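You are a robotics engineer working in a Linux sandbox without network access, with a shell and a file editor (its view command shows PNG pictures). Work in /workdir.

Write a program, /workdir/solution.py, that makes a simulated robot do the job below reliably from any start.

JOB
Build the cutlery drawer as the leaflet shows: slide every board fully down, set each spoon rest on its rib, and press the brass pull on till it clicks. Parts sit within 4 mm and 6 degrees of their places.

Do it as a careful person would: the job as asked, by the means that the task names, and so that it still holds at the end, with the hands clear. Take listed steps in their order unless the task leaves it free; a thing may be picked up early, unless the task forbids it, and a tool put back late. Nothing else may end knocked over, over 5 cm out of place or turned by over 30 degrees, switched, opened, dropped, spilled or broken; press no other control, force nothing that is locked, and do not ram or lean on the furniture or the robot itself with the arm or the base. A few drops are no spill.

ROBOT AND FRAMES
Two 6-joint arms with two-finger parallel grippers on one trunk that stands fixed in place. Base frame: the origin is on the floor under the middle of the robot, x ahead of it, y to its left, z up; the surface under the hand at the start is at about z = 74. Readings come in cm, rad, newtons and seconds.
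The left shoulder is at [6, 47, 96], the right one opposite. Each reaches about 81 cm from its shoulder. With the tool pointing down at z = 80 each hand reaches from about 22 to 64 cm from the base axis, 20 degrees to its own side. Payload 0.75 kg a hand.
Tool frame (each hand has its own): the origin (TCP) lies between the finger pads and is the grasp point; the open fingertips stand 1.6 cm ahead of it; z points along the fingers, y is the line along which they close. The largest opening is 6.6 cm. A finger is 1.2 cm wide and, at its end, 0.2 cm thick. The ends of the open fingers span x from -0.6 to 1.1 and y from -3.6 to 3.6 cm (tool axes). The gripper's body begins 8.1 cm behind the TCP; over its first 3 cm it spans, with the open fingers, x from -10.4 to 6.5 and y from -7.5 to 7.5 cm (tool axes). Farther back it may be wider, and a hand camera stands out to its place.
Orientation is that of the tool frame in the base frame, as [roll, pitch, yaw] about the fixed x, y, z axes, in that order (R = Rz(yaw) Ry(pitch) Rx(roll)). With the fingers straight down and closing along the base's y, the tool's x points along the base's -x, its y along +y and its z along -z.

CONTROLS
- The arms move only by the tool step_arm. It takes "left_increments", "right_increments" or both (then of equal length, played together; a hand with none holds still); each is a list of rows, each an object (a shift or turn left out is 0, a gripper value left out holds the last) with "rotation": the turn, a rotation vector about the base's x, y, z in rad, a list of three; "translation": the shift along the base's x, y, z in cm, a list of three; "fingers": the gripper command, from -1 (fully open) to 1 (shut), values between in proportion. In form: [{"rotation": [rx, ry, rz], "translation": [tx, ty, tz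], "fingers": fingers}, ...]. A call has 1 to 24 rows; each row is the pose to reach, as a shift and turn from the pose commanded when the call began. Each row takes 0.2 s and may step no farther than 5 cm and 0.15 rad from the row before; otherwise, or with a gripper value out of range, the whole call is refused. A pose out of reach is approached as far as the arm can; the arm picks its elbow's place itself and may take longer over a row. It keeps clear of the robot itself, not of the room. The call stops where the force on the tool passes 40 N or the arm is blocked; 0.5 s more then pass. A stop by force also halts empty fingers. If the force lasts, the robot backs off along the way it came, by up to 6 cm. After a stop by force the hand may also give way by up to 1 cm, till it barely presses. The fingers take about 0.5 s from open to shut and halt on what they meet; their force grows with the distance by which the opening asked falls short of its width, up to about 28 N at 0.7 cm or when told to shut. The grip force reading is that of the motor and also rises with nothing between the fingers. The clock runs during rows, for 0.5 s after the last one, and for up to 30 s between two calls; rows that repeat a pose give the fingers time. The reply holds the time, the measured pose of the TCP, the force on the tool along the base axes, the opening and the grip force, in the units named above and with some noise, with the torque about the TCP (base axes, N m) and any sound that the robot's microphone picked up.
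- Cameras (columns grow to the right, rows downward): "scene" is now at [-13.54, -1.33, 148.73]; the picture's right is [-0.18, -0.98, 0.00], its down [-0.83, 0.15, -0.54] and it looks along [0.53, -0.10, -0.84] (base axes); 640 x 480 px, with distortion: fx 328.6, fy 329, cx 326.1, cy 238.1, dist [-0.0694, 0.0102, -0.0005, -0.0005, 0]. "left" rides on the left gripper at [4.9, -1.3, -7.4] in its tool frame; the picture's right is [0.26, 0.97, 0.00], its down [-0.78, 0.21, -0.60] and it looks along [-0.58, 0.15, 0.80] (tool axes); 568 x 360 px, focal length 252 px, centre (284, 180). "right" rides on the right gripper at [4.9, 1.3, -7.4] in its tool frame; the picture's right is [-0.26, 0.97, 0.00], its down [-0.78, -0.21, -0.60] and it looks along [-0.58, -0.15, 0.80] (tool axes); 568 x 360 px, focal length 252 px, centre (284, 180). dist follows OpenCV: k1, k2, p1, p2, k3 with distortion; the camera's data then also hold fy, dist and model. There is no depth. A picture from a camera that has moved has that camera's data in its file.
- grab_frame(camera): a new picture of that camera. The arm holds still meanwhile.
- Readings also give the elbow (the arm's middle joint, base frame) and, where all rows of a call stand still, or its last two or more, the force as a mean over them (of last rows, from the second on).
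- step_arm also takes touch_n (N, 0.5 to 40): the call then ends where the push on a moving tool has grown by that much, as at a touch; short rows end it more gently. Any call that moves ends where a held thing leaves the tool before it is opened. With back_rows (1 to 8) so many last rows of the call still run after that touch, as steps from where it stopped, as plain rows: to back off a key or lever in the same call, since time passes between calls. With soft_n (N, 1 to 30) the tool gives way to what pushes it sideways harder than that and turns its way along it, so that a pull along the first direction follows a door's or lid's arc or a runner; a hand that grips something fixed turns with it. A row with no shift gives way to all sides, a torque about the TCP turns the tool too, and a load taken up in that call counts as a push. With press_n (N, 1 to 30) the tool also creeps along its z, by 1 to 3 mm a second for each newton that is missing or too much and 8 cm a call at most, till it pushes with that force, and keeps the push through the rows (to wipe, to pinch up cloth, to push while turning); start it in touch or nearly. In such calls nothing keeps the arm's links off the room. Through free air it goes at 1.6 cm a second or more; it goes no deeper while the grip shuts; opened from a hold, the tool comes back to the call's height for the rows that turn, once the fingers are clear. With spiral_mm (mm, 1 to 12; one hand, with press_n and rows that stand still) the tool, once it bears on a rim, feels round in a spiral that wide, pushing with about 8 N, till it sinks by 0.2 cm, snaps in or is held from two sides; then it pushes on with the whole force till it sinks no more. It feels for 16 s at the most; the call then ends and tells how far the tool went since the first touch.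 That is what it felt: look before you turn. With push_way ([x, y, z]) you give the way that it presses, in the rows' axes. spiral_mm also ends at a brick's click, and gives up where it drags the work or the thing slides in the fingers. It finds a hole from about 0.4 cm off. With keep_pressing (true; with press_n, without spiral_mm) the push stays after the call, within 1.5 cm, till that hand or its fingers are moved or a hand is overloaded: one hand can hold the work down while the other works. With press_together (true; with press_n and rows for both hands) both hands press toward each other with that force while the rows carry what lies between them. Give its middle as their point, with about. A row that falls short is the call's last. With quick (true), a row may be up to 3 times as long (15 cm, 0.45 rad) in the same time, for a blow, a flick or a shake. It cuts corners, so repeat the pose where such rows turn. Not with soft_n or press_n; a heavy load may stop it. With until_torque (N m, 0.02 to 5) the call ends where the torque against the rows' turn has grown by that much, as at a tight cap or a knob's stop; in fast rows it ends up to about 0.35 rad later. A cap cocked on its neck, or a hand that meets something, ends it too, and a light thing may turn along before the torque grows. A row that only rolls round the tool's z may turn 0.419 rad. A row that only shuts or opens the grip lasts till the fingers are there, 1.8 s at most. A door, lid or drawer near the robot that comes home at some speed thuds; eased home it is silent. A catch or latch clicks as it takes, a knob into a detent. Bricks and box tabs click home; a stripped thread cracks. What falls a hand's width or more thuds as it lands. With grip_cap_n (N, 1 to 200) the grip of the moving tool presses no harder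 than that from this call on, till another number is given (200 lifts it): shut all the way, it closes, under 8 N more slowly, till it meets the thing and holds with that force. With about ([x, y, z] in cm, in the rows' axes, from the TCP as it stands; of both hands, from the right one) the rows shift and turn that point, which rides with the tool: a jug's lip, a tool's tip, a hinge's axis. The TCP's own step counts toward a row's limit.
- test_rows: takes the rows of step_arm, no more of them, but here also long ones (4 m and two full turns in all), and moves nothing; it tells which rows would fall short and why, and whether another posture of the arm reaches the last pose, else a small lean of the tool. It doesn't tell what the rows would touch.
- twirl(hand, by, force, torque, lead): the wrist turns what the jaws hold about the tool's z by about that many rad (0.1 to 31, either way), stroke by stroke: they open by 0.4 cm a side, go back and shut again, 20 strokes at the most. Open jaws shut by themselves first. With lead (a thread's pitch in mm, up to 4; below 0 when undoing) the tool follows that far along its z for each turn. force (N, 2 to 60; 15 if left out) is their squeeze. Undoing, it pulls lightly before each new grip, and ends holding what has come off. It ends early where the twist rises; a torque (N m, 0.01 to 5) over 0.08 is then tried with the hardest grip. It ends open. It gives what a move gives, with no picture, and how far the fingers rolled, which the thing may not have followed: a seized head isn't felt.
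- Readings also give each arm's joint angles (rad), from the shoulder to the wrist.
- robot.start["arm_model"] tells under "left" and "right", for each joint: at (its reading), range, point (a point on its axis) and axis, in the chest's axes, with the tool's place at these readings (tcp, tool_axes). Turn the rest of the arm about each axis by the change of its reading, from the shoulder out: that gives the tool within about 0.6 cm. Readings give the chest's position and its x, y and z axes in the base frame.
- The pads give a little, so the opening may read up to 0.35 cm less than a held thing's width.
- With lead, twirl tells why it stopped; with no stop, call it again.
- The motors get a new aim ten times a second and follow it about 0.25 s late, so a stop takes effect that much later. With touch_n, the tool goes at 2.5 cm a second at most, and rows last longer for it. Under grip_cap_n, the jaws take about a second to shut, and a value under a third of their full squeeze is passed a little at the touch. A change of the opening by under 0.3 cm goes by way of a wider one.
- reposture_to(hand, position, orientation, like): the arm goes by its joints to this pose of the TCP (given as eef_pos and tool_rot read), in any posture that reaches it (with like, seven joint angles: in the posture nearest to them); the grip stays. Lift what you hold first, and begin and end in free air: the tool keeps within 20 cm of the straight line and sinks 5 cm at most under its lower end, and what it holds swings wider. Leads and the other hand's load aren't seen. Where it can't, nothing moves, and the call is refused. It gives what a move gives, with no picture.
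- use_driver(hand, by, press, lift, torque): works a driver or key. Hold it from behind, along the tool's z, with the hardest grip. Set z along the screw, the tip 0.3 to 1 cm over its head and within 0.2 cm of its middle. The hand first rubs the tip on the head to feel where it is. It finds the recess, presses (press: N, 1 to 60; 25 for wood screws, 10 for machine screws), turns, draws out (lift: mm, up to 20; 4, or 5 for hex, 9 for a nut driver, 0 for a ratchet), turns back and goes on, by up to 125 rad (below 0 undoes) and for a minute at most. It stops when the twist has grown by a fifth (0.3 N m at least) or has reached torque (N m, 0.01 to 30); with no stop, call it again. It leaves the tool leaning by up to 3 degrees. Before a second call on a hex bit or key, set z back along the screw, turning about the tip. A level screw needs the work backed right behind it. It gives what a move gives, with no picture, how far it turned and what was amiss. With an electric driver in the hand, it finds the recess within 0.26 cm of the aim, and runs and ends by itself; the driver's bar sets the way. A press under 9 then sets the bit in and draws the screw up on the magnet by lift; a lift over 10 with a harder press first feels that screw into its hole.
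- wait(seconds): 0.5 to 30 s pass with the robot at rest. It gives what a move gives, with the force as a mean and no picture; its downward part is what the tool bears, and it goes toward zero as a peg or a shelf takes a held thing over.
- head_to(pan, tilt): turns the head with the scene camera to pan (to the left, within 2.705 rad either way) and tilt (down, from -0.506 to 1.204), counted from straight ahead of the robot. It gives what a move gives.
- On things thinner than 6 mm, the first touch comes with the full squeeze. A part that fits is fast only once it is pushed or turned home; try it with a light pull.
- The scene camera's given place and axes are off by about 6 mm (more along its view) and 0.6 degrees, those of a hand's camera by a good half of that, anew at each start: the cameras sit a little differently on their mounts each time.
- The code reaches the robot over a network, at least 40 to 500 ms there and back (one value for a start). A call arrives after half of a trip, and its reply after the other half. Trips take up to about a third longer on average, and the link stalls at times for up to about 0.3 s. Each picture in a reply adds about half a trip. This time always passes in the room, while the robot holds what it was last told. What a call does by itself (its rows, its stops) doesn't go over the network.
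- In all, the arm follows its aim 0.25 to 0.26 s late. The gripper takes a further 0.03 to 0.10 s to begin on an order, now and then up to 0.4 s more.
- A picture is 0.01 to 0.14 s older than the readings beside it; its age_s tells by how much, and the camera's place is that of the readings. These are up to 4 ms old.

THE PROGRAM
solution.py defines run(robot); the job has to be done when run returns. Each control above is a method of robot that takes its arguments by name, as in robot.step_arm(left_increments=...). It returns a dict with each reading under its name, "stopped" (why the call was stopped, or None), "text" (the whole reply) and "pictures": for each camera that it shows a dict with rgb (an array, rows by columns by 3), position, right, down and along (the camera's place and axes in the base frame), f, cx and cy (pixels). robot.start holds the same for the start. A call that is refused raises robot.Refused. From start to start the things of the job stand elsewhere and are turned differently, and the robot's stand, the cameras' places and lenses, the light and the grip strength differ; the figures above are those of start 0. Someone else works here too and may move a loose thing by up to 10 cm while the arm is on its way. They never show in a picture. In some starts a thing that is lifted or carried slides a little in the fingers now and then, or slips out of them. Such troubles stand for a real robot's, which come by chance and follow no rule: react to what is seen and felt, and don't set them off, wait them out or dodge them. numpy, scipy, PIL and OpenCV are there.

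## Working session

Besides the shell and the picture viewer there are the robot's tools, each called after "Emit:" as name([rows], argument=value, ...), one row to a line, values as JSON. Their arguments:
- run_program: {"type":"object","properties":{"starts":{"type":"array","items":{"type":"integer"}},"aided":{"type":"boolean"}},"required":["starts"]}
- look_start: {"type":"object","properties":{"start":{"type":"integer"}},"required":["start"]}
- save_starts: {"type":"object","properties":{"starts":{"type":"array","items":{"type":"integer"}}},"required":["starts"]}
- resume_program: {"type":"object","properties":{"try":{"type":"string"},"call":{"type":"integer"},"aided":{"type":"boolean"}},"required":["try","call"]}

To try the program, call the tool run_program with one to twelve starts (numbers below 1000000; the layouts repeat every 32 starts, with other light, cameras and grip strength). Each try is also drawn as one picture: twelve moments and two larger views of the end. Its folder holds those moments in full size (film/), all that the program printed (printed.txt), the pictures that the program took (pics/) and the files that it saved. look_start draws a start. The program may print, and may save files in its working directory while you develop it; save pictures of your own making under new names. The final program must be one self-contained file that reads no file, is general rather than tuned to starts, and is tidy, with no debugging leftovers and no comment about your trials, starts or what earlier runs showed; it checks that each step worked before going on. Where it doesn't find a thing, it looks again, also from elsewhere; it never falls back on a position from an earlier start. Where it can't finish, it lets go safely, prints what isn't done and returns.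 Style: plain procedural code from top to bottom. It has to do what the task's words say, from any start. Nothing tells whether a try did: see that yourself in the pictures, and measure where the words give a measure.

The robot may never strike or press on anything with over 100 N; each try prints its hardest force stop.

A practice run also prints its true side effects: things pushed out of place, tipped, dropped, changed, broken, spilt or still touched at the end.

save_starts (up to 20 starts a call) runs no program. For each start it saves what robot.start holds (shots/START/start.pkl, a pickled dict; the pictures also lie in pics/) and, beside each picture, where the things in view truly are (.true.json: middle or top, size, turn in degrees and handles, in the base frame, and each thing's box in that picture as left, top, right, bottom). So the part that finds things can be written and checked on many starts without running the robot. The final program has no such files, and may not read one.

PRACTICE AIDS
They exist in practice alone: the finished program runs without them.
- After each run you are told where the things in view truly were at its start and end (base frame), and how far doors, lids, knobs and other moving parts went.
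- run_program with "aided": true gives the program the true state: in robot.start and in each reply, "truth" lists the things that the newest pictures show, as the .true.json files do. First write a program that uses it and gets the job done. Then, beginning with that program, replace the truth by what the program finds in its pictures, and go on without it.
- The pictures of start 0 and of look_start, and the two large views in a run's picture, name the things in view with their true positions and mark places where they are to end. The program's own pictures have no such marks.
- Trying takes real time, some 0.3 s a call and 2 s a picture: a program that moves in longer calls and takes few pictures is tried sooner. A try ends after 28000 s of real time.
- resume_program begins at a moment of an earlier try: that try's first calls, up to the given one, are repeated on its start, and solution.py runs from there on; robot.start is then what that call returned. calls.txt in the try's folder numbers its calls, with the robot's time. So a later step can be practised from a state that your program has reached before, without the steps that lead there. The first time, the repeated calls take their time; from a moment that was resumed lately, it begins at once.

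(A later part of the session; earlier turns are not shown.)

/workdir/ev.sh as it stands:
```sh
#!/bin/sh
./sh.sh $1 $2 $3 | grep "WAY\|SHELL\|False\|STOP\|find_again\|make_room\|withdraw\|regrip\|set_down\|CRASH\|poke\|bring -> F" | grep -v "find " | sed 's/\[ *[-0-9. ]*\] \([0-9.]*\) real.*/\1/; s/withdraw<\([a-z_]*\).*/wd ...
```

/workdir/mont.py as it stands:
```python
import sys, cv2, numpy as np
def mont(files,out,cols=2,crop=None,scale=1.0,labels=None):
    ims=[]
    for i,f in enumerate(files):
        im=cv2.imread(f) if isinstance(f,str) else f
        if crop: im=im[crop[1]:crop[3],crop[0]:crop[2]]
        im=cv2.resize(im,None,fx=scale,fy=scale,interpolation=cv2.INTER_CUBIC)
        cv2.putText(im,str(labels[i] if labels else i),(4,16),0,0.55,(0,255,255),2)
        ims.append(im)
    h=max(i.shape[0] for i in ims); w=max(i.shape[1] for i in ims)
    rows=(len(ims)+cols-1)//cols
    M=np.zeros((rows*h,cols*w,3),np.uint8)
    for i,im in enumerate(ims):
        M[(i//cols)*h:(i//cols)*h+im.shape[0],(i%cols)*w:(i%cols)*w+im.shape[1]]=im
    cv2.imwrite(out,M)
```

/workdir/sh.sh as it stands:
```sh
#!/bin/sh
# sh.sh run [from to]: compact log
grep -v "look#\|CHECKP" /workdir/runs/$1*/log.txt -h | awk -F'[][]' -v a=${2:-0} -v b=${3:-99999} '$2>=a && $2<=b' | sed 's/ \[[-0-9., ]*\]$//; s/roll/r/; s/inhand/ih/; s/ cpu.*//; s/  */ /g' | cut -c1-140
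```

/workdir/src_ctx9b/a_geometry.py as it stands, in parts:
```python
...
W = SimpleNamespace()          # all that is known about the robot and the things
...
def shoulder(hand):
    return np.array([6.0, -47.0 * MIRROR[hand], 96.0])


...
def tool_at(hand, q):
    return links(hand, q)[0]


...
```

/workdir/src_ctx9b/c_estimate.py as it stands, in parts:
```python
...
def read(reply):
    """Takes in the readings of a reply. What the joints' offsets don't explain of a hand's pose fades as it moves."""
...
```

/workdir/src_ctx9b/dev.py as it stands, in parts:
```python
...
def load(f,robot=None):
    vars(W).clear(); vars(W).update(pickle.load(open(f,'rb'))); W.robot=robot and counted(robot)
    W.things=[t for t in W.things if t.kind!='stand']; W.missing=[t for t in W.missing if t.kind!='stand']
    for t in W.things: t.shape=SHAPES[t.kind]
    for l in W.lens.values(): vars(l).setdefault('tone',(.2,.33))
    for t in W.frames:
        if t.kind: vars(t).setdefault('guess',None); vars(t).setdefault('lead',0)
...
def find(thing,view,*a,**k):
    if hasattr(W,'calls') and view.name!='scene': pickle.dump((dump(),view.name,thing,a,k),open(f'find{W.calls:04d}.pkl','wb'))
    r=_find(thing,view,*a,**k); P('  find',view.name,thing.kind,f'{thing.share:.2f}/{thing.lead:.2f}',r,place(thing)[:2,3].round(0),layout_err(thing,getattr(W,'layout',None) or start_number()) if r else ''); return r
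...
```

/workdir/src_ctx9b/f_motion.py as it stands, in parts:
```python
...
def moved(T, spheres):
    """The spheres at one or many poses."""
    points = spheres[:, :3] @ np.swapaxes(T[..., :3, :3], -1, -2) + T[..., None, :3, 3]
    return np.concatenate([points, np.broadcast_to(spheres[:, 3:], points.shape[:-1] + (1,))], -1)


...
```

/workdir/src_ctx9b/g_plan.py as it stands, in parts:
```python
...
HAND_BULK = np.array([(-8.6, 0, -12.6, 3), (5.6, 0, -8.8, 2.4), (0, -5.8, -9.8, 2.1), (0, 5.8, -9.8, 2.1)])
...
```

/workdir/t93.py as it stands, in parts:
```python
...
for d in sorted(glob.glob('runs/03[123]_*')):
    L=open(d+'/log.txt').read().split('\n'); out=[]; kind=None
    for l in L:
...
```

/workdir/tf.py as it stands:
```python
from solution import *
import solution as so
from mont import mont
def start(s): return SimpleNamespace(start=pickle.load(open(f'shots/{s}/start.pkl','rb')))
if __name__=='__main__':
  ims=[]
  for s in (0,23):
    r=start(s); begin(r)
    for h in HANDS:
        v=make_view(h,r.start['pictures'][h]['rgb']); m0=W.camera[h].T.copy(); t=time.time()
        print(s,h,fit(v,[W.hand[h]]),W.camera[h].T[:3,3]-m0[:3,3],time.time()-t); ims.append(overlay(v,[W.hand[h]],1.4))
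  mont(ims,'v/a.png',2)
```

```bash
cd /workdir; cat > t106.py <<'E'
from tf import *
import glob
for d in sys.argv[1:]:
  L=open(d+'/log.txt').read().split('\n'); prev=False
  for l in L:
    if 'STOP' in l and 'body' in l: prev=l
    elif 'look#' in l and prev:
        n=int(l.split('#')[1].split()[0]); load(f'{d}/look{n:04d}.pkl'); h='right' if 'right hand' in prev else 'left'; T=tool_at(h,W.q[h])
        b=moved(T,HAND_BULK); c=(np.linalg.norm(b[:,:2]-shoulder(h)[:2],axis=1)-b[:,3])
        print(d[-8:],prev[:7],prev[prev.find('(row'):][:90],n,h,T[:3,3].round(1),'x',T[:3,0].round(2),'z',T[:3,2].round(2),W.q[h].round(2),c.min().round(1),b[c.argmin()].round(0)); prev=False
E
python t106.py runs/032_start114 runs/032_start119 runs/033_start133 runs/034_start191; for s in 167 171 174 176 180 182 183 184 188 191; do echo == $s; ./ev.sh 034_start$s | sed 's/WAY spoon rest/r/g; s/WAY long divider/L/g; s/WAY end board/E/g; s/WAY cross divider/C/g; s/ right//g; s/ left//g; s/goal[^;]*//g'; done
```

```text
start114 [1614]  (row 6: the arm would meet the robot's body; short by 0.4 cm and 0.0 rad)"] 661 right [23.5 11.2 91.2] x [0.27 0.34 0.9 ] z [ 0.65  0.62 -0.44] [ 1.47  0.59  1.61 -1.65  0.63 -1.17] 45.0 [13.  0. 89.  3.]
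start114 [1622]  (row 1: the arm would meet the robot's body; short by 2.0 cm and 0.035 rad)"] 666 right [23.6 11.2 91.2] x [0.28 0.34 0.9 ] z [ 0.65  0.62 -0.44] [ 1.47  0.59  1.6  -1.65  0.64 -1.17] 45.0 [13.  1. 89.  3.]
start114 [1624]  (row 1: the arm would meet the robot's body; short by 1.9 cm and 0.035 rad)"] 668 right [23.6 11.2 91.2] x [0.28 0.34 0.9 ] z [ 0.65  0.62 -0.44] [ 1.47  0.6   1.6  -1.65  0.64 -1.17] 45.0 [13.  1. 89.  3.]
start114 [1626]  (row 1: the arm would meet the robot's body; short by 1.9 cm and 0.035 rad)"] 670 right [23.6 11.2 91.2] x [0.28 0.34 0.9 ] z [ 0.65  0.62 -0.44] [ 1.47  0.6   1.6  -1.65  0.64 -1.17] 45.0 [13.  1. 89.  3.]
start114 [1628]  (row 1: the arm would meet the robot's body; short by 1.8 cm and 0.035 rad)"] 672 right [23.6 11.2 91.2] x [0.28 0.34 0.9 ] z [ 0.65  0.62 -0.44] [ 1.47  0.6   1.6  -1.65  0.64 -1.17] 45.0 [13.  1. 89.  3.]
start114 [1629]  (row 1: the arm would meet the robot's body; short by 1.6 cm and 0.017 rad)"] 674 right [23.6 11.3 91.2] x [0.28 0.34 0.9 ] z [ 0.65  0.62 -0.44] [ 1.47  0.6   1.6  -1.65  0.64 -1.17] 45.1 [13.  1. 89.  3.]
start114 [1631]  (row 1: the arm would meet the robot's body; short by 1.6 cm and 0.017 rad)"] 676 right [23.6 11.3 91.2] x [0.28 0.34 0.9 ] z [ 0.65  0.62 -0.44] [ 1.47  0.6   1.6  -1.65  0.64 -1.17] 45.1 [13.  1. 89.  3.]
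start114 [1632]  (row 1: the arm would meet the robot's body; short by 1.7 cm and 0.017 rad)"] 678 right [23.6 11.3 91.2] x [0.28 0.34 0.9 ] z [ 0.66  0.62 -0.43] [ 1.47  0.6   1.6  -1.65  0.64 -1.17] 45.1 [13.  1. 89.  3.]
start114 [1634]  (row 1: the arm would meet the robot's body; short by 2.2 cm and 0.035 rad)"] 680 right [23.6 11.3 91.2] x [0.28 0.34 0.9 ] z [ 0.66  0.62 -0.43] [ 1.47  0.6   1.6  -1.65  0.64 -1.17] 45.1 [13.  1. 89.  3.]
start114 [1636]  (row 1: the arm would meet the robot's body; short by 1.9 cm and 0.035 rad)"] 682 right [23.6 11.3 91.2] x [0.28 0.34 0.9 ] z [ 0.66  0.62 -0.43] [ 1.47  0.6   1.6  -1.65  0.64 -1.17] 45.1 [13.  1. 89.  3.]
start114 [1637]  (row 1: the arm would meet the robot's body; short by 2.0 cm and 0.035 rad)"] 684 right [23.6 11.3 91.2] x [0.28 0.34 0.9 ] z [ 0.66  0.62 -0.43] [ 1.47  0.6   1.6  -1.65  0.64 -1.17] 45.1 [13.  1. 89.  3.]
start114 [1639]  (row 1: the arm would meet the robot's body; short by 2.0 cm and 0.035 rad)"] 686 right [23.6 11.3 91.2] x [0.28 0.34 0.9 ] z [ 0.66  0.62 -0.43] [ 1.47  0.6   1.6  -1.65  0.64 -1.17] 45.1 [13.  1. 89.  3.]
start114 [1640]  (row 1: the arm would meet the robot's body; short by 1.7 cm and 0.035 rad)"] 688 right [23.6 11.3 91.2] x [0.28 0.34 0.9 ] z [ 0.66  0.62 -0.43] [ 1.47  0.6   1.6  -1.65  0.64 -1.17] 45.1 [13.  1. 89.  3.]
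start114 [1642]  (row 1: the arm would meet the robot's body; short by 1.6 cm and 0.017 rad)"] 690 right [23.6 11.3 91.2] x [0.28 0.34 0.9 ] z [ 0.66  0.62 -0.43] [ 1.47  0.6   1.6  -1.65  0.64 -1.17] 45.1 [13.  1. 89.  3.]
start114 [1644]  (row 1: the arm would meet the robot's body; short by 1.7 cm and 0.017 rad)"] 692 right [23.6 11.3 91.2] x [0.28 0.34 0.9 ] z [ 0.65  0.62 -0.43] [ 1.47  0.6   1.6  -1.65  0.63 -1.17] 45.1 [13.  1. 89.  3.]
start114 [1645]  (row 1: the arm would meet the robot's body; short by 1.6 cm and 0.017 rad)"] 694 right [23.6 11.3 91.2] x [0.28 0.34 0.9 ] z [ 0.65  0.62 -0.43] [ 1.47  0.6   1.6  -1.65  0.63 -1.17] 45.1 [13.  1. 89.  3.]
start114 [1647]  (row 1: the arm would meet the robot's body; short by 2.1 cm and 0.035 rad)"] 696 right [23.6 11.3 91.2] x [0.28 0.34 0.9 ] z [ 0.65  0.62 -0.43] [ 1.47  0.6   1.6  -1.65  0.63 -1.17] 45.1 [13.  1. 89.  3.]
start114 [1654]  (row 1: the arm would meet the robot's body; short by 2.0 cm and 0.035 rad)"] 701 right [23.6 11.3 91.2] x [0.28 0.34 0.9 ] z [ 0.65  0.62 -0.43] [ 1.47  0.6   1.6  -1.65  0.63 -1.17] 45.1 [13.  1. 89.  3.]
start114 [1656]  (row 1: the arm would meet the robot's body; short by 1.9 cm and 0.035 rad)"] 703 right [23.6 11.3 91.2] x [0.28 0.34 0.9 ] z [ 0.65  0.62 -0.43] [ 1.47  0.6   1.6  -1.65  0.63 -1.17] 45.1 [13.  1. 89.  3.]
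start114 [1658]  (row 1: the arm would meet the robot's body; short by 1.9 cm and 0.035 rad)"] 705 right [23.6 11.3 91.2] x [0.28 0.34 0.9 ] z [ 0.65  0.62 -0.43] [ 1.47  0.6   1.6  -1.65  0.63 -1.17] 45.1 [13.  1. 89.  3.]
start114 [1659]  (row 1: the arm would meet the robot's body; short by 1.7 cm and 0.035 rad)"] 707 right [23.6 11.3 91.2] x [0.28 0.34 0.9 ] z [ 0.65  0.62 -0.43] [ 1.47  0.6   1.6  -1.65  0.63 -1.17] 45.1 [13.  1. 89.  3.]
start114 [1661]  (row 1: the arm would meet the robot's body; short by 1.7 cm and 0.017 rad)"] 709 right [23.6 11.3 91.2] x [0.28 0.34 0.9 ] z [ 0.65  0.62 -0.43] [ 1.47  0.6   1.6  -1.65  0.63 -1.17] 45.1 [13.  1. 89.  3.]
start114 [1663]  (row 1: the arm would meet the robot's body; short by 1.6 cm and 0.017 rad)"] 711 right [23.6 11.3 91.2] x [0.28 0.34 0.9 ] z [ 0.66  0.62 -0.43] [ 1.47  0.6   1.6  -1.65  0.64 -1.17] 45.1 [13.  1. 89.  3.]
start114 [1664]  (row 1: the arm would meet the robot's body; short by 1.6 cm and 0.017 rad)"] 713 right [23.6 11.3 91.2] x [0.28 0.34 0.9 ] z [ 0.66  0.62 -0.43] [ 1.47  0.6   1.6  -1.65  0.64 -1.17] 45.2 [13.  1. 89.  3.]
start114 [1666]  (row 1: the arm would meet the robot's body; short by 2.1 cm and 0.035 rad)"] 715 right [23.6 11.3 91.2] x [0.28 0.34 0.9 ] z [ 0.65  0.62 -0.43] [ 1.47  0.6   1.6  -1.65  0.63 -1.17] 45.1 [13.  1. 89.  3.]
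start114 [1667]  (row 1: the arm would meet the robot's body; short by 2.0 cm and 0.035 rad)"] 717 right [23.6 11.3 91.2] x [0.28 0.34 0.9 ] z [ 0.65  0.62 -0.43] [ 1.47  0.6   1.6  -1.65  0.63 -1.17] 45.1 [13.  1. 89.  3.]
start114 [1669]  (row 1: the arm would meet the robot's body; short by 1.9 cm and 0.035 rad)"] 719 right [23.6 11.3 91.2] x [0.28 0.34 0.9 ] z [ 0.65  0.62 -0.43] [ 1.47  0.6   1.6  -1.65  0.63 -1.17] 45.1 [13.  1. 89.  3.]
start114 [1670]  (row 1: the arm would meet the robot's body; short by 1.9 cm and 0.035 rad)"] 721 right [23.6 11.3 91.2] x [0.28 0.34 0.9 ] z [ 0.65  0.62 -0.43] [ 1.47  0.6   1.6  -1.65  0.63 -1.17] 45.1 [13.  1. 89.  3.]
start114 [1672]  (row 1: the arm would meet the robot's body; short by 1.8 cm and 0.035 rad)"] 723 right [23.6 11.3 91.2] x [0.28 0.34 0.9 ] z [ 0.65  0.62 -0.43] [ 1.47  0.6   1.6  -1.65  0.63 -1.17] 45.1 [13.  1. 89.  3.]
start114 [1673]  (row 1: the arm would meet the robot's body; short by 1.6 cm and 0.017 rad)"] 725 right [23.6 11.3 91.3] x [0.28 0.34 0.9 ] z [ 0.65  0.62 -0.43] [ 1.47  0.6   1.6  -1.65  0.63 -1.17] 45.1 [13.  1. 89.  3.]
start114 [1675]  (row 1: the arm would meet the robot's body; short by 1.7 cm and 0.017 rad)"] 727 right [23.6 11.3 91.3] x [0.28 0.34 0.9 ] z [ 0.65  0.62 -0.43] [ 1.47  0.6   1.6  -1.65  0.63 -1.17] 45.1 [13.  1. 89.  3.]
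start114 [1676]  (row 1: the arm would meet the robot's body; short by 1.7 cm and 0.017 rad)"] 729 right [23.6 11.4 91.3] x [0.28 0.34 0.9 ] z [ 0.65  0.62 -0.43] [ 1.47  0.6   1.6  -1.65  0.63 -1.17] 45.2 [13.  1. 89.  3.]
start114 [1678]  (row 1: the arm would meet the robot's body; short by 2.1 cm and 0.035 rad)"] 731 right [23.6 11.3 91.2] x [0.28 0.34 0.9 ] z [ 0.66  0.62 -0.43] [ 1.47  0.6   1.6  -1.65  0.64 -1.17] 45.2 [13.  1. 89.  3.]
start114 [1694]  (row 1: the arm would meet the robot's body; short by 0.7 cm and 0.0 rad)"] 740 right [25.2  9.3 90.8] x [0.38 0.28 0.88] z [ 0.65  0.59 -0.47] [ 1.43  0.55  1.66 -1.62  0.6  -1.09] 44.0 [14. -1. 89.  3.]
start114 [1701]  (row 1: the arm would meet the robot's body; short by 1.8 cm and 0.017 rad)"] 743 right [25.1  9.3 90.8] x [0.38 0.29 0.88] z [ 0.65  0.59 -0.47] [ 1.43  0.55  1.66 -1.62  0.6  -1.09] 44.0 [14. -1. 89.  3.]
start114 [1703]  (row 1: the arm would meet the robot's body; short by 1.9 cm and 0.017 rad)"] 745 right [25.1  9.3 90.8] x [0.38 0.29 0.88] z [ 0.65  0.59 -0.47] [ 1.43  0.55  1.66 -1.62  0.6  -1.09] 44.0 [14. -1. 89.  3.]
start114 [1705]  (row 1: the arm would meet the robot's body; short by 1.8 cm and 0.017 rad)"] 747 right [25.1  9.3 90.8] x [0.38 0.29 0.88] z [ 0.65  0.59 -0.47] [ 1.43  0.55  1.66 -1.62  0.6  -1.09] 44.0 [14. -1. 89.  3.]
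start114 [1706]  (row 1: the arm would meet the robot's body; short by 2.0 cm and 0.035 rad)"] 749 right [25.1  9.3 90.8] x [0.38 0.29 0.88] z [ 0.65  0.59 -0.47] [ 1.43  0.55  1.66 -1.62  0.6  -1.09] 44.0 [14. -1. 89.  3.]
start114 [1708]  (row 1: the arm would meet the robot's body; short by 1.6 cm and 0.017 rad)"] 751 right [25.1  9.3 90.8] x [0.38 0.29 0.88] z [ 0.65  0.59 -0.47] [ 1.43  0.55  1.66 -1.62  0.6  -1.09] 44.0 [14. -1. 89.  3.]
start114 [1709]  (row 1: the arm would meet the robot's body; short by 1.6 cm and 0.017 rad)"] 753 right [25.1  9.3 90.8] x [0.38 0.29 0.88] z [ 0.65  0.6  -0.47] [ 1.43  0.55  1.66 -1.62  0.6  -1.09] 44.0 [14. -1. 89.  3.]
start114 [1711]  (row 1: the arm would meet the robot's body; short by 1.7 cm and 0.017 rad)"] 755 right [25.1  9.3 90.8] x [0.38 0.29 0.88] z [ 0.65  0.6  -0.47] [ 1.43  0.55  1.66 -1.62  0.6  -1.09] 44.0 [14. -1. 89.  3.]
start114 [1712]  (row 1: the arm would meet the robot's body; short by 2.2 cm and 0.035 rad)"] 757 right [25.1  9.3 90.8] x [0.38 0.29 0.88] z [ 0.65  0.6  -0.47] [ 1.43  0.55  1.66 -1.62  0.6  -1.09] 44.0 [14. -1. 89.  3.]
start114 [1714]  (row 1: the arm would meet the robot's body; short by 1.7 cm and 0.017 rad)"] 759 right [25.1  9.3 90.8] x [0.38 0.29 0.88] z [ 0.65  0.59 -0.47] [ 1.43  0.55  1.66 -1.62  0.6  -1.09] 44.0 [14. -1. 89.  3.]
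start114 [1716]  (row 1: the arm would meet the robot's body; short by 1.9 cm and 0.017 rad)"] 761 right [25.1  9.3 90.8] x [0.38 0.29 0.88] z [ 0.65  0.59 -0.47] [ 1.43  0.55  1.66 -1.62  0.6  -1.09] 44.0 [14. -1. 89.  3.]
start114 [1717]  (row 1: the arm would meet the robot's body; short by 1.7 cm and 0.017 rad)"] 763 right [25.1  9.3 90.8] x [0.38 0.29 0.88] z [ 0.65  0.59 -0.47] [ 1.43  0.55  1.66 -1.62  0.6  -1.09] 44.0 [14. -1. 89.  3.]
start114 [1719]  (row 1: the arm would meet the robot's body; short by 2.0 cm and 0.035 rad)"] 765 right [25.1  9.3 90.8] x [0.38 0.29 0.88] z [ 0.65  0.59 -0.47] [ 1.43  0.55  1.66 -1.62  0.6  -1.09] 44.0 [14. -1. 89.  3.]
start114 [1720]  (row 1: the arm would meet the robot's body; short by 1.6 cm and 0.017 rad)"] 767 right [25.1  9.3 90.8] x [0.38 0.29 0.88] z [ 0.65  0.59 -0.47] [ 1.43  0.55  1.66 -1.62  0.6  -1.09] 44.0 [14. -1. 89.  3.]
start114 [1722]  (row 1: the arm would meet the robot's body; short by 1.6 cm and 0.017 rad)"] 769 right [25.1  9.3 90.9] x [0.38 0.29 0.88] z [ 0.65  0.59 -0.47] [ 1.43  0.55  1.66 -1.62  0.6  -1.09] 44.0 [14. -1. 89.  3.]
start114 [1723]  (row 1: the arm would meet the robot's body; short by 1.6 cm and 0.017 rad)"] 771 right [25.1  9.3 90.9] x [0.38 0.29 0.88] z [ 0.65  0.59 -0.47] [ 1.43  0.55  1.66 -1.62  0.6  -1.09] 44.0 [14. -1. 89.  3.]
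start114 [1725]  (row 1: the arm would meet the robot's body; short by 2.3 cm and 0.035 rad)"] 773 right [25.1  9.3 90.9] x [0.38 0.29 0.88] z [ 0.65  0.59 -0.47] [ 1.43  0.55  1.66 -1.62  0.6  -1.09] 44.0 [14. -1. 89.  3.]
start114 [1732]  (row 1: the arm would meet the robot's body; short by 1.7 cm and 0.017 rad)"] 778 right [25.1  9.4 90.9] x [0.38 0.28 0.88] z [ 0.65  0.6  -0.47] [ 1.43  0.55  1.66 -1.62  0.6  -1.09] 44.0 [14. -1. 89.  3.]
start114 [1734]  (row 1: the arm would meet the robot's body; short by 1.9 cm and 0.035 rad)"] 780 right [25.1  9.4 90.9] x [0.38 0.28 0.88] z [ 0.65  0.6  -0.47] [ 1.43  0.55  1.66 -1.62  0.6  -1.09] 44.0 [14. -1. 89.  3.]
start114 [1736]  (row 1: the arm would meet the robot's body; short by 1.9 cm and 0.035 rad)"] 782 right [25.1  9.4 90.9] x [0.38 0.28 0.88] z [ 0.65  0.6  -0.47] [ 1.43  0.55  1.66 -1.62  0.6  -1.09] 44.0 [14. -1. 89.  3.]
start114 [1738]  (row 1: the arm would meet the robot's body; short by 2.3 cm and 0.035 rad)"] 784 right [25.1  9.4 90.9] x [0.38 0.28 0.88] z [ 0.65  0.6  -0.47] [ 1.43  0.55  1.66 -1.62  0.6  -1.09] 44.0 [14. -1. 89.  3.]
start114 [1739]  (row 1: the arm would meet the robot's body; short by 1.6 cm and 0.017 rad)"] 786 right [25.1  9.4 90.9] x [0.38 0.28 0.88] z [ 0.65  0.6  -0.47] [ 1.43  0.55  1.66 -1.62  0.6  -1.09] 44.0 [14. -1. 89.  3.]
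start114 [1741]  (row 1: the arm would meet the robot's body; short by 1.6 cm and 0.017 rad)"] 788 right [25.1  9.4 90.9] x [0.38 0.28 0.88] z [ 0.65  0.6  -0.47] [ 1.43  0.55  1.66 -1.62  0.6  -1.09] 44.0 [14. -1. 89.  3.]
start114 [1743]  (row 1: the arm would meet the robot's body; short by 1.6 cm and 0.017 rad)"] 790 right [25.1  9.4 90.9] x [0.38 0.28 0.88] z [ 0.65  0.6  -0.47] [ 1.43  0.55  1.66 -1.62  0.6  -1.09] 44.0 [14. -1. 89.  3.]
start114 [1745]  (row 1: the arm would meet the robot's body; short by 2.1 cm and 0.035 rad)"] 792 right [25.1  9.4 90.9] x [0.38 0.28 0.88] z [ 0.65  0.6  -0.47] [ 1.43  0.55  1.66 -1.62  0.6  -1.09] 44.0 [14. -1. 89.  3.]
start114 [1746]  (row 1: the arm would meet the robot's body; short by 1.9 cm and 0.035 rad)"] 794 right [25.1  9.4 90.9] x [0.38 0.28 0.88] z [ 0.65  0.6  -0.47] [ 1.43  0.55  1.66 -1.62  0.6  -1.09] 44.0 [14. -1. 89.  3.]
start114 [1748]  (row 1: the arm would meet the robot's body; short by 1.9 cm and 0.035 rad)"] 796 right [25.1  9.4 90.9] x [0.38 0.28 0.88] z [ 0.65  0.59 -0.47] [ 1.44  0.55  1.66 -1.62  0.6  -1.09] 44.1 [14. -1. 89.  3.]
start114 [1750]  (row 1: the arm would meet the robot's body; short by 2.0 cm and 0.035 rad)"] 798 right [25.1  9.4 90.9] x [0.38 0.28 0.88] z [ 0.65  0.59 -0.47] [ 1.44  0.55  1.66 -1.62  0.6  -1.09] 44.1 [14. -1. 89.  3.]
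start114 [1751]  (row 1: the arm would meet the robot's body; short by 1.9 cm and 0.035 rad)"] 800 right [25.1  9.4 90.9] x [0.38 0.28 0.88] z [ 0.65  0.59 -0.47] [ 1.44  0.55  1.66 -1.62  0.6  -1.09] 44.1 [14. -1. 89.  3.]
start114 [1753]  (row 1: the arm would meet the robot's body; short by 1.6 cm and 0.017 rad)"] 802 right [25.1  9.4 90.9] x [0.38 0.28 0.88] z [ 0.65  0.6  -0.47] [ 1.43  0.55  1.66 -1.62  0.6  -1.09] 44.1 [14. -1. 89.  3.]
start114 [1754]  (row 1: the arm would meet the robot's body; short by 1.7 cm and 0.017 rad)"] 804 right [25.1  9.4 90.9] x [0.38 0.28 0.88] z [ 0.65  0.6  -0.47] [ 1.43  0.55  1.66 -1.62  0.6  -1.09] 44.1 [14. -1. 89.  3.]
start114 [1756]  (row 1: the arm would meet the robot's body; short by 1.6 cm and 0.017 rad)"] 806 right [25.1  9.4 90.9] x [0.38 0.28 0.88] z [ 0.65  0.6  -0.47] [ 1.43  0.55  1.66 -1.62  0.6  -1.09] 44.1 [14. -1. 89.  3.]
start114 [1757]  (row 1: the arm would meet the robot's body; short by 2.1 cm and 0.035 rad)"] 808 right [25.1  9.4 90.9] x [0.38 0.28 0.88] z [ 0.65  0.6  -0.47] [ 1.43  0.55  1.66 -1.62  0.6  -1.09] 44.1 [14. -1. 89.  3.]
start114 [1765]  (row 1: the arm would meet the robot's body; short by 1.7 cm and 0.017 rad)"] 813 right [25.1  9.4 90.9] x [0.38 0.28 0.88] z [ 0.65  0.6  -0.47] [ 1.43  0.55  1.66 -1.62  0.6  -1.09] 44.1 [14. -1. 89.  3.]
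< truncated lines 68-134 >
...4. -0. 90.  2.]
start114 [2157]  (row 1: the arm would meet the robot's body; short by 1.2 cm and 0.017 rad)"] 1055 right [27.   9.8 86.3] x [-0.34 -0.25 -0.91] z [ 0.71  0.57 -0.42] [ 1.42  0.7   1.62 -1.8   0.68  2.25] 47.8 [24. -0. 90.  2.]
start114 [2158]  (row 1: the arm would meet the robot's body; short by 1.1 cm and 0.017 rad)"] 1057 right [27.   9.8 86.3] x [-0.34 -0.25 -0.91] z [ 0.71  0.57 -0.42] [ 1.42  0.7   1.62 -1.8   0.68  2.25] 47.8 [24. -0. 90.  2.]
start114 [2160]  (row 1: the arm would meet the robot's body; short by 1.2 cm and 0.017 rad)"] 1059 right [27.   9.8 86.3] x [-0.34 -0.25 -0.91] z [ 0.71  0.57 -0.42] [ 1.42  0.7   1.62 -1.8   0.68  2.25] 47.8 [24. -0. 90.  2.]
start114 [2164]  (row 1: the arm would meet the robot's body; short by 0.6 cm and 0.017 rad)"] 1063 right [27.   9.7 86.3] x [-0.35 -0.25 -0.9 ] z [ 0.7   0.57 -0.43] [ 1.42  0.7   1.62 -1.79  0.68  2.25] 47.7 [24. -0. 90.  2.]
start114 [2166]  (row 1: the arm would meet the robot's body; short by 0.7 cm and 0.017 rad)"] 1065 right [27.   9.7 86.3] x [-0.35 -0.25 -0.9 ] z [ 0.71  0.57 -0.43] [ 1.42  0.7   1.62 -1.79  0.68  2.25] 47.7 [24. -0. 90.  2.]
start114 [2167]  (row 1: the arm would meet the robot's body; short by 0.7 cm and 0.017 rad)"] 1067 right [27.   9.7 86.3] x [-0.35 -0.25 -0.9 ] z [ 0.71  0.56 -0.43] [ 1.42  0.7   1.62 -1.79  0.68  2.25] 47.7 [24. -0. 90.  2.]
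start114 [2169]  (row 1: the arm would meet the robot's body; short by 0.8 cm and 0.017 rad)"] 1069 right [27.   9.7 86.3] x [-0.35 -0.25 -0.9 ] z [ 0.71  0.56 -0.43] [ 1.42  0.7   1.62 -1.79  0.68  2.25] 47.7 [24. -0. 90.  2.]
start114 [2170]  (row 1: the arm would meet the robot's body; short by 1.2 cm and 0.017 rad)"] 1071 right [27.   9.7 86.2] x [-0.35 -0.25 -0.9 ] z [ 0.71  0.56 -0.43] [ 1.42  0.7   1.62 -1.79  0.68  2.24] 47.7 [24. -0. 90.  2.]
start114 [2172]  (row 1: the arm would meet the robot's body; short by 1.2 cm and 0.017 rad)"] 1073 right [27.   9.7 86.2] x [-0.35 -0.25 -0.9 ] z [ 0.71  0.56 -0.43] [ 1.42  0.7   1.62 -1.79  0.68  2.24] 47.7 [24. -0. 90.  2.]
start114 [2173]  (row 1: the arm would meet the robot's body; short by 1.1 cm and 0.017 rad)"] 1075 right [27.   9.7 86.2] x [-0.35 -0.25 -0.9 ] z [ 0.71  0.56 -0.43] [ 1.42  0.7   1.62 -1.79  0.68  2.24] 47.7 [24. -0. 90.  2.]
start114 [2183]  (row 2: the arm would meet the robot's body; short by 0.5 cm and 0.017 rad)"] 1082 right [27.   9.5 86.2] x [-0.35 -0.26 -0.9 ] z [ 0.71  0.56 -0.43] [ 1.42  0.69  1.62 -1.77  0.68  2.23] 47.6 [24. -1. 90.  2.]
start114 [2185]  (row 1: the arm would meet the robot's body; short by 0.7 cm and 0.017 rad)"] 1084 right [27.   9.5 86.2] x [-0.35 -0.26 -0.9 ] z [ 0.71  0.56 -0.43] [ 1.42  0.69  1.62 -1.78  0.68  2.23] 47.6 [24. -1. 90.  2.]
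start114 [2187]  (row 1: the arm would meet the robot's body; short by 0.7 cm and 0.017 rad)"] 1086 right [27.   9.5 86.2] x [-0.35 -0.26 -0.9 ] z [ 0.71  0.56 -0.43] [ 1.42  0.69  1.62 -1.77  0.68  2.23] 47.6 [24. -1. 90.  2.]
start114 [2188]  (row 1: the arm would meet the robot's body; short by 0.9 cm and 0.017 rad)"] 1088 right [27.   9.5 86.2] x [-0.35 -0.26 -0.9 ] z [ 0.71  0.56 -0.43] [ 1.42  0.69  1.62 -1.77  0.68  2.23] 47.6 [24. -1. 90.  2.]
start114 [2190]  (row 1: the arm would meet the robot's body; short by 1.2 cm and 0.017 rad)"] 1090 right [27.   9.5 86.2] x [-0.35 -0.26 -0.9 ] z [ 0.71  0.56 -0.43] [ 1.42  0.69  1.62 -1.77  0.68  2.23] 47.6 [24. -1. 90.  2.]
start114 [2191]  (row 1: the arm would meet the robot's body; short by 1.2 cm and 0.017 rad)"] 1092 right [27.   9.5 86.2] x [-0.35 -0.26 -0.9 ] z [ 0.71  0.56 -0.43] [ 1.42  0.69  1.62 -1.77  0.68  2.23] 47.6 [24. -1. 90.  2.]
start114 [2192]  (row 1: the arm would meet the robot's body; short by 1.2 cm and 0.017 rad)"] 1094 right [27.   9.5 86.2] x [-0.35 -0.26 -0.9 ] z [ 0.71  0.56 -0.44] [ 1.42  0.69  1.62 -1.77  0.68  2.22] 47.6 [24. -1. 90.  2.]
start114 [2197]  (row 2: the arm would meet the robot's body; short by 0.5 cm and 0.017 rad)"] 1098 right [26.9  9.5 86.2] x [-0.35 -0.27 -0.9 ] z [ 0.7   0.56 -0.44] [ 1.42  0.69  1.62 -1.75  0.67  2.2 ] 47.6 [24. -1. 91.  2.]
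start114 [2198]  (row 1: the arm would meet the robot's body; short by 0.8 cm and 0.017 rad)"] 1100 right [26.9  9.5 86.2] x [-0.35 -0.27 -0.9 ] z [ 0.7   0.56 -0.44] [ 1.42  0.69  1.62 -1.75  0.67  2.2 ] 47.6 [24. -0. 91.  2.]
start114 [2200]  (row 1: the arm would meet the robot's body; short by 0.7 cm and 0.017 rad)"] 1102 right [26.9  9.5 86.2] x [-0.35 -0.27 -0.9 ] z [ 0.7   0.56 -0.44] [ 1.42  0.69  1.62 -1.75  0.67  2.2 ] 47.6 [24. -1. 91.  2.]
start114 [2201]  (row 1: the arm would meet the robot's body; short by 0.4 cm and 0.017 rad)"] 1104 right [26.9  9.5 86.2] x [-0.35 -0.27 -0.9 ] z [ 0.7   0.56 -0.44] [ 1.42  0.69  1.62 -1.75  0.67  2.2 ] 47.6 [24. -0. 91.  2.]
start114 [2203]  (row 1: the arm would meet the robot's body; short by 1.2 cm and 0.017 rad)"] 1106 right [26.8  9.5 86.2] x [-0.35 -0.27 -0.9 ] z [ 0.7   0.56 -0.44] [ 1.42  0.69  1.62 -1.76  0.67  2.2 ] 47.6 [24. -0. 91.  2.]
start114 [2204]  (row 1: the arm would meet the robot's body; short by 1.2 cm and 0.017 rad)"] 1108 right [26.8  9.5 86.2] x [-0.35 -0.27 -0.9 ] z [ 0.7   0.56 -0.44] [ 1.42  0.69  1.62 -1.76  0.67  2.2 ] 47.6 [24. -0. 91.  2.]
start114 [2206]  (row 1: the arm would meet the robot's body; short by 1.2 cm and 0.017 rad)"] 1110 right [26.8  9.5 86.2] x [-0.35 -0.27 -0.9 ] z [ 0.7   0.56 -0.44] [ 1.42  0.69  1.62 -1.76  0.67  2.2 ] 47.6 [24. -0. 91.  2.]
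start119 [425] S (row 7: the arm would meet the robot's body; short by 0.4 cm and 0.0 rad)"] 162 left [ 31.5 -14.1  81.4] x [ 0.72 -0.36  0.59] z [ 0.53 -0.26 -0.81] [ 1.31  1.05  0.8  -0.59  0.93 -2.03] 53.1 [19. -8. 86.  3.]
start119 [428] S (row 1: the arm would meet the robot's body; short by 1.1 cm and 0.017 rad)"] 165 left [ 31.5 -14.1  81.4] x [ 0.72 -0.36  0.59] z [ 0.53 -0.26 -0.81] [ 1.31  1.05  0.8  -0.59  0.93 -2.03] 53.2 [19. -8. 86.  3.]
start119 [453] S (row 7: the arm would meet the robot's body; short by 0.6 cm and 0.0 rad)"] 178 left [ 31.4 -14.   81.7] x [ 0.71 -0.37  0.6 ] z [ 0.54 -0.26 -0.8 ] [ 1.32  1.03  0.83 -0.62  0.92 -2.01] 52.9 [18. -7. 87.  3.]
start119 [455] S (row 1: the arm would meet the robot's body; short by 1.1 cm and 0.017 rad)"] 181 left [ 31.4 -14.   81.7] x [ 0.71 -0.37  0.6 ] z [ 0.54 -0.26 -0.8 ] [ 1.32  1.03  0.83 -0.62  0.92 -2.01] 52.9 [18. -7. 87.  3.]
start119 [491] S (row 5: the arm would meet the robot's body; short by 0.5 cm and 0.0 rad)"] 199 left [ 31.4 -14.   82. ] x [ 0.7  -0.36  0.62] z [ 0.56 -0.26 -0.78] [ 1.32  1.03  0.84 -0.65  0.92 -1.98] 53.0 [18. -8. 87.  3.]
start119 [517] S (row 4: the arm would meet the robot's body; short by 0.4 cm and 0.0 rad)"] 213 left [ 31.4 -14.2  82.3] x [ 0.68 -0.36  0.64] z [ 0.58 -0.28 -0.77] [ 1.33  1.02  0.86 -0.68  0.9  -1.96] 53.0 [18. -8. 86.  3.]
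start119 [548] S (row 4: the arm would meet the robot's body; short by 0.3 cm and 0.0 rad)"] 230 left [ 31.8 -14.6  82.7] x [ 0.67 -0.33  0.67] z [ 0.6  -0.29 -0.75] [ 1.33  1.03  0.84 -0.71  0.89 -1.92] 53.4 [19. -8. 86.  3.]
start119 [574] S (row 4: the arm would meet the robot's body; short by 0.6 cm and 0.0 rad)"] 244 left [ 32.1 -14.9  82.9] x [ 0.66 -0.33  0.68] z [ 0.62 -0.28 -0.74] [ 1.33  1.05  0.8  -0.73  0.92 -1.93] 53.9 [19. -8. 86.  3.]
start119 [642] S (row 24: the arm would meet the robot's body; short by 0.1 cm and 0.07 rad)"] 280 left [ 32.6 -15.5  84.3] x [ 0.6  -0.27  0.75] z [ 0.69 -0.29 -0.66] [ 1.35  1.06  0.78 -0.87  0.93 -1.8 ] 54.8 [19. -9. 86.  3.]
start119 [664] S (row 14: the arm would meet the robot's body; short by 0.1 cm and 0.052 rad)"] 291 left [ 32.6 -15.2  84.4] x [ 0.6  -0.26  0.76] z [ 0.7  -0.29 -0.65] [ 1.35  1.04  0.81 -0.88  0.92 -1.77] 54.7 [19. -9. 86.  3.]
start119 [675] S (row 23: the arm would meet the robot's body; short by 0.2 cm and 0.07 rad)"] 298 left [ 32.6 -15.4  84.3] x [ 0.61 -0.26  0.75] z [ 0.69 -0.3  -0.66] [ 1.35  1.05  0.8  -0.87  0.92 -1.78] 54.8 [19. -9. 86.  3.]
start119 [699] S (row 6: the arm would meet the robot's body; short by 0.1 cm and 0.052 rad)"] 309 left [ 32.9 -15.5  84.4] x [ 0.59 -0.29  0.76] z [ 0.7  -0.29 -0.65] [ 1.35  1.06  0.78 -0.88  0.93 -1.81] 54.8 [19. -9. 86.  3.]
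start119 [780] S (row 14: the arm would meet the robot's body; short by 0.1 cm and 0.052 rad)"] 349 left [ 33.  -15.6  84.3] x [ 0.6  -0.25  0.76] z [ 0.69 -0.3  -0.65] [ 1.34  1.07  0.77 -0.87  0.92 -1.79] 55.1 [ 19. -10.  86.   3.]
start119 [817] S (row 13: the arm would meet the robot's body; short by 0.3 cm and 0.035 rad)"] 368 left [ 33.  -15.2  83.6] x [ 0.63 -0.28  0.73] z [ 0.66 -0.31 -0.69] [ 1.33  1.04  0.82 -0.82  0.88 -1.83] 54.4 [19. -9. 86.  3.]
start119 [821] S (row 2: the arm would meet the robot's body; short by 0.5 cm and 0.017 rad)"] 370 left [ 33.  -15.2  83.6] x [ 0.63 -0.28  0.73] z [ 0.66 -0.31 -0.69] [ 1.33  1.04  0.82 -0.82  0.88 -1.83] 54.5 [19. -9. 86.  3.]
start119 [822] S (row 2: the arm would meet the robot's body; short by 0.5 cm and 0.017 rad)"] 372 left [ 33.  -15.2  83.6] x [ 0.63 -0.28  0.73] z [ 0.66 -0.31 -0.69] [ 1.33  1.04  0.82 -0.82  0.88 -1.83] 54.4 [19. -9. 86.  3.]
start119 [835] S (row 3: the arm would meet the robot's body; short by 0.4 cm and 0.035 rad)"] 380 left [ 31.7 -14.1  82.3] x [ 0.67 -0.38  0.64] z [ 0.59 -0.25 -0.77] [ 1.33  1.05  0.8  -0.68  0.96 -2.  ] 53.1 [18. -8. 87.  3.]
start119 [838] S (row 3: the arm would meet the robot's body; short by 0.5 cm and 0.052 rad)"] 383 left [ 31.7 -14.1  82.3] x [ 0.67 -0.38  0.64] z [ 0.59 -0.25 -0.77] [ 1.33  1.05  0.8  -0.68  0.96 -2.  ] 53.1 [18. -8. 86.  3.]
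start119 [916] S (row 8: the arm would meet the robot's body; short by 0.4 cm and 0.017 rad)"] 414 left [ 33.1 -16.4  84.6] x [ 0.55 -0.32  0.77] z [ 0.7  -0.32 -0.63] [ 1.35  1.09  0.73 -0.89  0.92 -1.87] 55.2 [ 20. -10.  86.   3.]
start133 [1541]  (row 1: the arm would meet the robot's body; short by 0.9 cm and 0.017 rad)"] 739 right [ 24.4 -16.7  81.1] x [ 0.2   0.96 -0.18] z [-0.02 -0.18 -0.98] [ 1.07  0.39  1.94 -0.09  0.98  2.89] 26.5 [ 23. -23.  95.   3.]
start191 [336] S (row 2: the arm would meet the robot's body; short by 0.6 cm and 0.017 rad)"] 158 left [20.3 -7.1 84.2] x [-0.02  1.   -0.06] z [-0.04 -0.06 -1.  ] [ 1.29  0.82  1.02  0.05  1.25 -0.28] 47.7 [21. -1. 93.  2.]
start191 [1374]  (row 2: the arm would meet the robot's body; short by 0.3 cm and 0.017 rad)"] 659 left [20.   4.  84.8] x [-0.01  1.   -0.07] z [-0.03 -0.07 -1.  ] [ 1.23  0.45  1.67  0.06  0.97 -0.36] 37.1 [20. 10. 93.  2.]
== 167
[172] E 0 6.9;[327] SHELL [43. -6.] 150 ;[334] E 1 6.9;[411] L 0 6.4;[519] L 1 6.0;[752] SHELL [41. -3.] -42 ;[758] L 2 6.6;[854] wd;[910] C 0 6.8;[1049] SHELL [41. -9.] -23 ;[1057] C 1 5.4;[1168] r 0 7.0;[1278] r 1 7.0;[1388] r 2 7.0;[1489] r 3 6.3;[1576] wd;[1591] wd;[1607] wd;[1644] WAY front 0 6.5;[1739] WAY pull 0 5.0;
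== 171
[170] find_again spoon rest:True;[177] E 0 6.2;[353] SHELL [44. -5.] 148 ;[360] E 1 6.9;[442] L 0 6.4;[551] L 1 6.3;[617] enter:False;[622] wd;[683] L 2 5.8;[744] wd;[804] C 0 6.8;[1013] SHELL [ 40. -11.] -15 ;[1019] C 1 5.4;[1119] r 0 7.0;[1225] r 1 5.8;[1322] clear_the_way:False;[1364] set_down:True;[1364] make_room:True;[1370] r 3 7.1;[1472] clear_the_way:False;[1518] set_down:True;[1518] make_room:True;[1522] r 2 6.8;[1650] WAY front 0 6.2;[1729] WAY pull 0 6.0;
== 174
[133] E 0 6.9;[295] SHELL [44. -3.] 155 ;[302] E 1 6.9;[385] L 0 6.6;[486] L 1 6.4;[578] wd;[647] L 2 5.8;[749] C 0 6.8;[867] C 1 6.0;[990] r 3 7.0;[1078] wd;[1093] wd;[1139] r 2 6.1;[1149] pick:False;[1165] find_again spoon rest:True;[1256] SHELL [35. -6.] -81 ;[1264] r 2 5.8;[1351] SITS False [-0.2 0.2 2.1 0.1 2.8 0.6] 0.87 true in sh;[1393] poke spoon rest:None;[1410] r 0 5.6;[1530] clear_the_way:False;[1588] set_down:True;[1588] make_room:True;[1597] r 1 6.9;[1698] WAY front 0 7.0;[1780] WAY pull 0 7.0;
== 176
[207] find_again front:True;[207] find_again front:True;[218] E 0 6.8;[430] SHELL [35. -2.] 98 ;[437] E 1 6.9;[522] L 2 7.0;[646] L 1 6.9;[752] L 0 6.7;[863] C 0 6.8;[979] C 1 6.0;[1081] r 0 7.0;[1175] r 1 7.0;[1277] r 2 7.0;[1379] clear_the_way:False;[1435] set_down:True;[1435] make_room:True;[1442] r 3 6.8;[1642] SHELL [45. -5.] 147 ;[1650] WAY front 0 6.9;[1739] WAY pull 0 6.9;[1808] wd;
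== 180
[157] E 0 6.4;[359] SHELL [40. -5.] 114 ;[367] E 1 6.9;[453] L 2 6.4;[551] L 1 6.4;[679] L 0 6.1;[761] wd;[824] C 0 6.8;[958] C 1 4.9;[1083] r 1 7.0;[1169] SITS False [0.1 -0.3 1.9 -0.3 3.5 0.2] 0.76 true in s;[1198] poke spoon rest:None;[1213] r 2 7.0;[1328] r 3 7.0;[1444] clear_the_way:False;[1491] set_down:True;[1491] make_room:True;[1498] r 0 6.3;[1690] SHELL [44. -5.] 173 ;[1701] WAY front 0 6.9;[1801] WAY pull 0 6.4;
== 182
[145] E 0 6.9;[327] SHELL [42. -6.] 134 ;[334] E 1 6.9;[424] L 0 6.4;[552] L 1 6.2;[640] wd;[714] L 2 6.0;[829] C 0 6.8;[991] SHELL [41. -5.] 126 ;[999] C 1 6.0;[1116] r 1 7.0;[1223] SITS False [-0.1 -0.0 3.8 0.4 1.4 0.7] 0.77 true in s;[1255] poke spoon rest:None;[1271] r 2 7.0;[1376] r 3 7.0;[1387] pick:False;[1399] find_again spoon rest:True;[1399] r 3 7.3;[1706] SHELL [40. -4.] -62 ;[1713] r 0 7.0;[1808] SITS False [-0.2 -0.1 2.5 -0.3 -3.8 0.6] 0.79 true in;[1849] poke spoon rest:None;[1900] SHELL [45. -0.] -81 ;[1907] WAY front 0 7.0;[1964] STOP stopped in row 15 (right hand): the held thing l;[1997] WAY pull 0 6.9;
== 183
[186] E 0 6.9;[297] SHELL [34. -7.] -85 ;[305] clear_the_way:False;[305] E 1 3.9;[464] L 0 6.9;[560] L 1 6.6;[654] L 2 6.4;[764] C 0 6.8;[859] C 1 5.4;[976] r 1 7.0;[1080] r 2 6.7;[1178] r 0 5.2;[1299] clear_the_way:False;[1343] set_down:True;[1343] make_room:True;[1348] clear_the_way:False;[1348] r 3 3.4;[1424] wd;[1438] wd;[1454] wd;[1470] wd;[1475] wd;[1514] wd;[1550] WAY front 0 7.0;[1636] WAY pull 0 6.4;
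== 184
[190] E 0 5.8;[411] SHELL [43. -5.] 139 ;[419] E 1 6.9;[496] L 0 6.4;[588] L 1 6.2;[682] L 2 5.9;[792] C 0 6.8;[1047] SHELL [ 40. -10.] -19 ;[1053] C 1 6.1;[1166] r 0 7.0;[1271] r 1 7.0;[1386] r 2 7.0;[1492] r 3 7.0;[1581] WAY front 0 6.5;[1661] WAY pull 0 6.3;
== 188
[177] E 0 6.9;[320] SHELL [43. -4.] 154 ;[326] E 1 6.9;[405] L 0 6.5;[489] L 1 6.3;[581] L 2 5.8;[594] STOP stopped in row 6 (left hand): the held thing;[596] bring:False;[624] find_again long divider:True;[624] L 2 6.0;[701] wd;[747] C 0 6.8;[859] C 1 6.0;[969] r 3 7.0;[1079] r 2 6.4;[1263] SHELL [36. -6.] -86 ;[1270] r 0 7.0;[1370] r 1 6.2;[1468] WAY front 0 7.0;[1540] WAY pull 0 7.0;
== 191
[152] E 1 6.9;[336] STOP None ["left hand out of reach, approached as far ;[344] SHELL [33. -3.] -86 ;[352] E 0 6.9;[443] L 0 7.0;[537] L 1 6.9;[631] L 2 6.6;[731] C 0 6.8;[930] SHELL [37. -4.] 176 ;[936] C 1 5.4;[1053] r 3 7.0;[1160] r 2 6.6;[1374] STOP None ["left hand out of reach, approached as far;[1382] SHELL [33. -1.] -86 ;[1390] r 0 5.7;[1566] STOP stopped in row 7 (left hand): the force on the t;[1640] slide_shell:False;[1640] SHELL [42. -2.] -86 ;[1706] SHELL [41. -2.] -38 ;[1712] r 1 7.1;[1823] clear_the_way:False;[1823] WAY front 0 6.5;[1924] WAY pull 0 6.5;
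```

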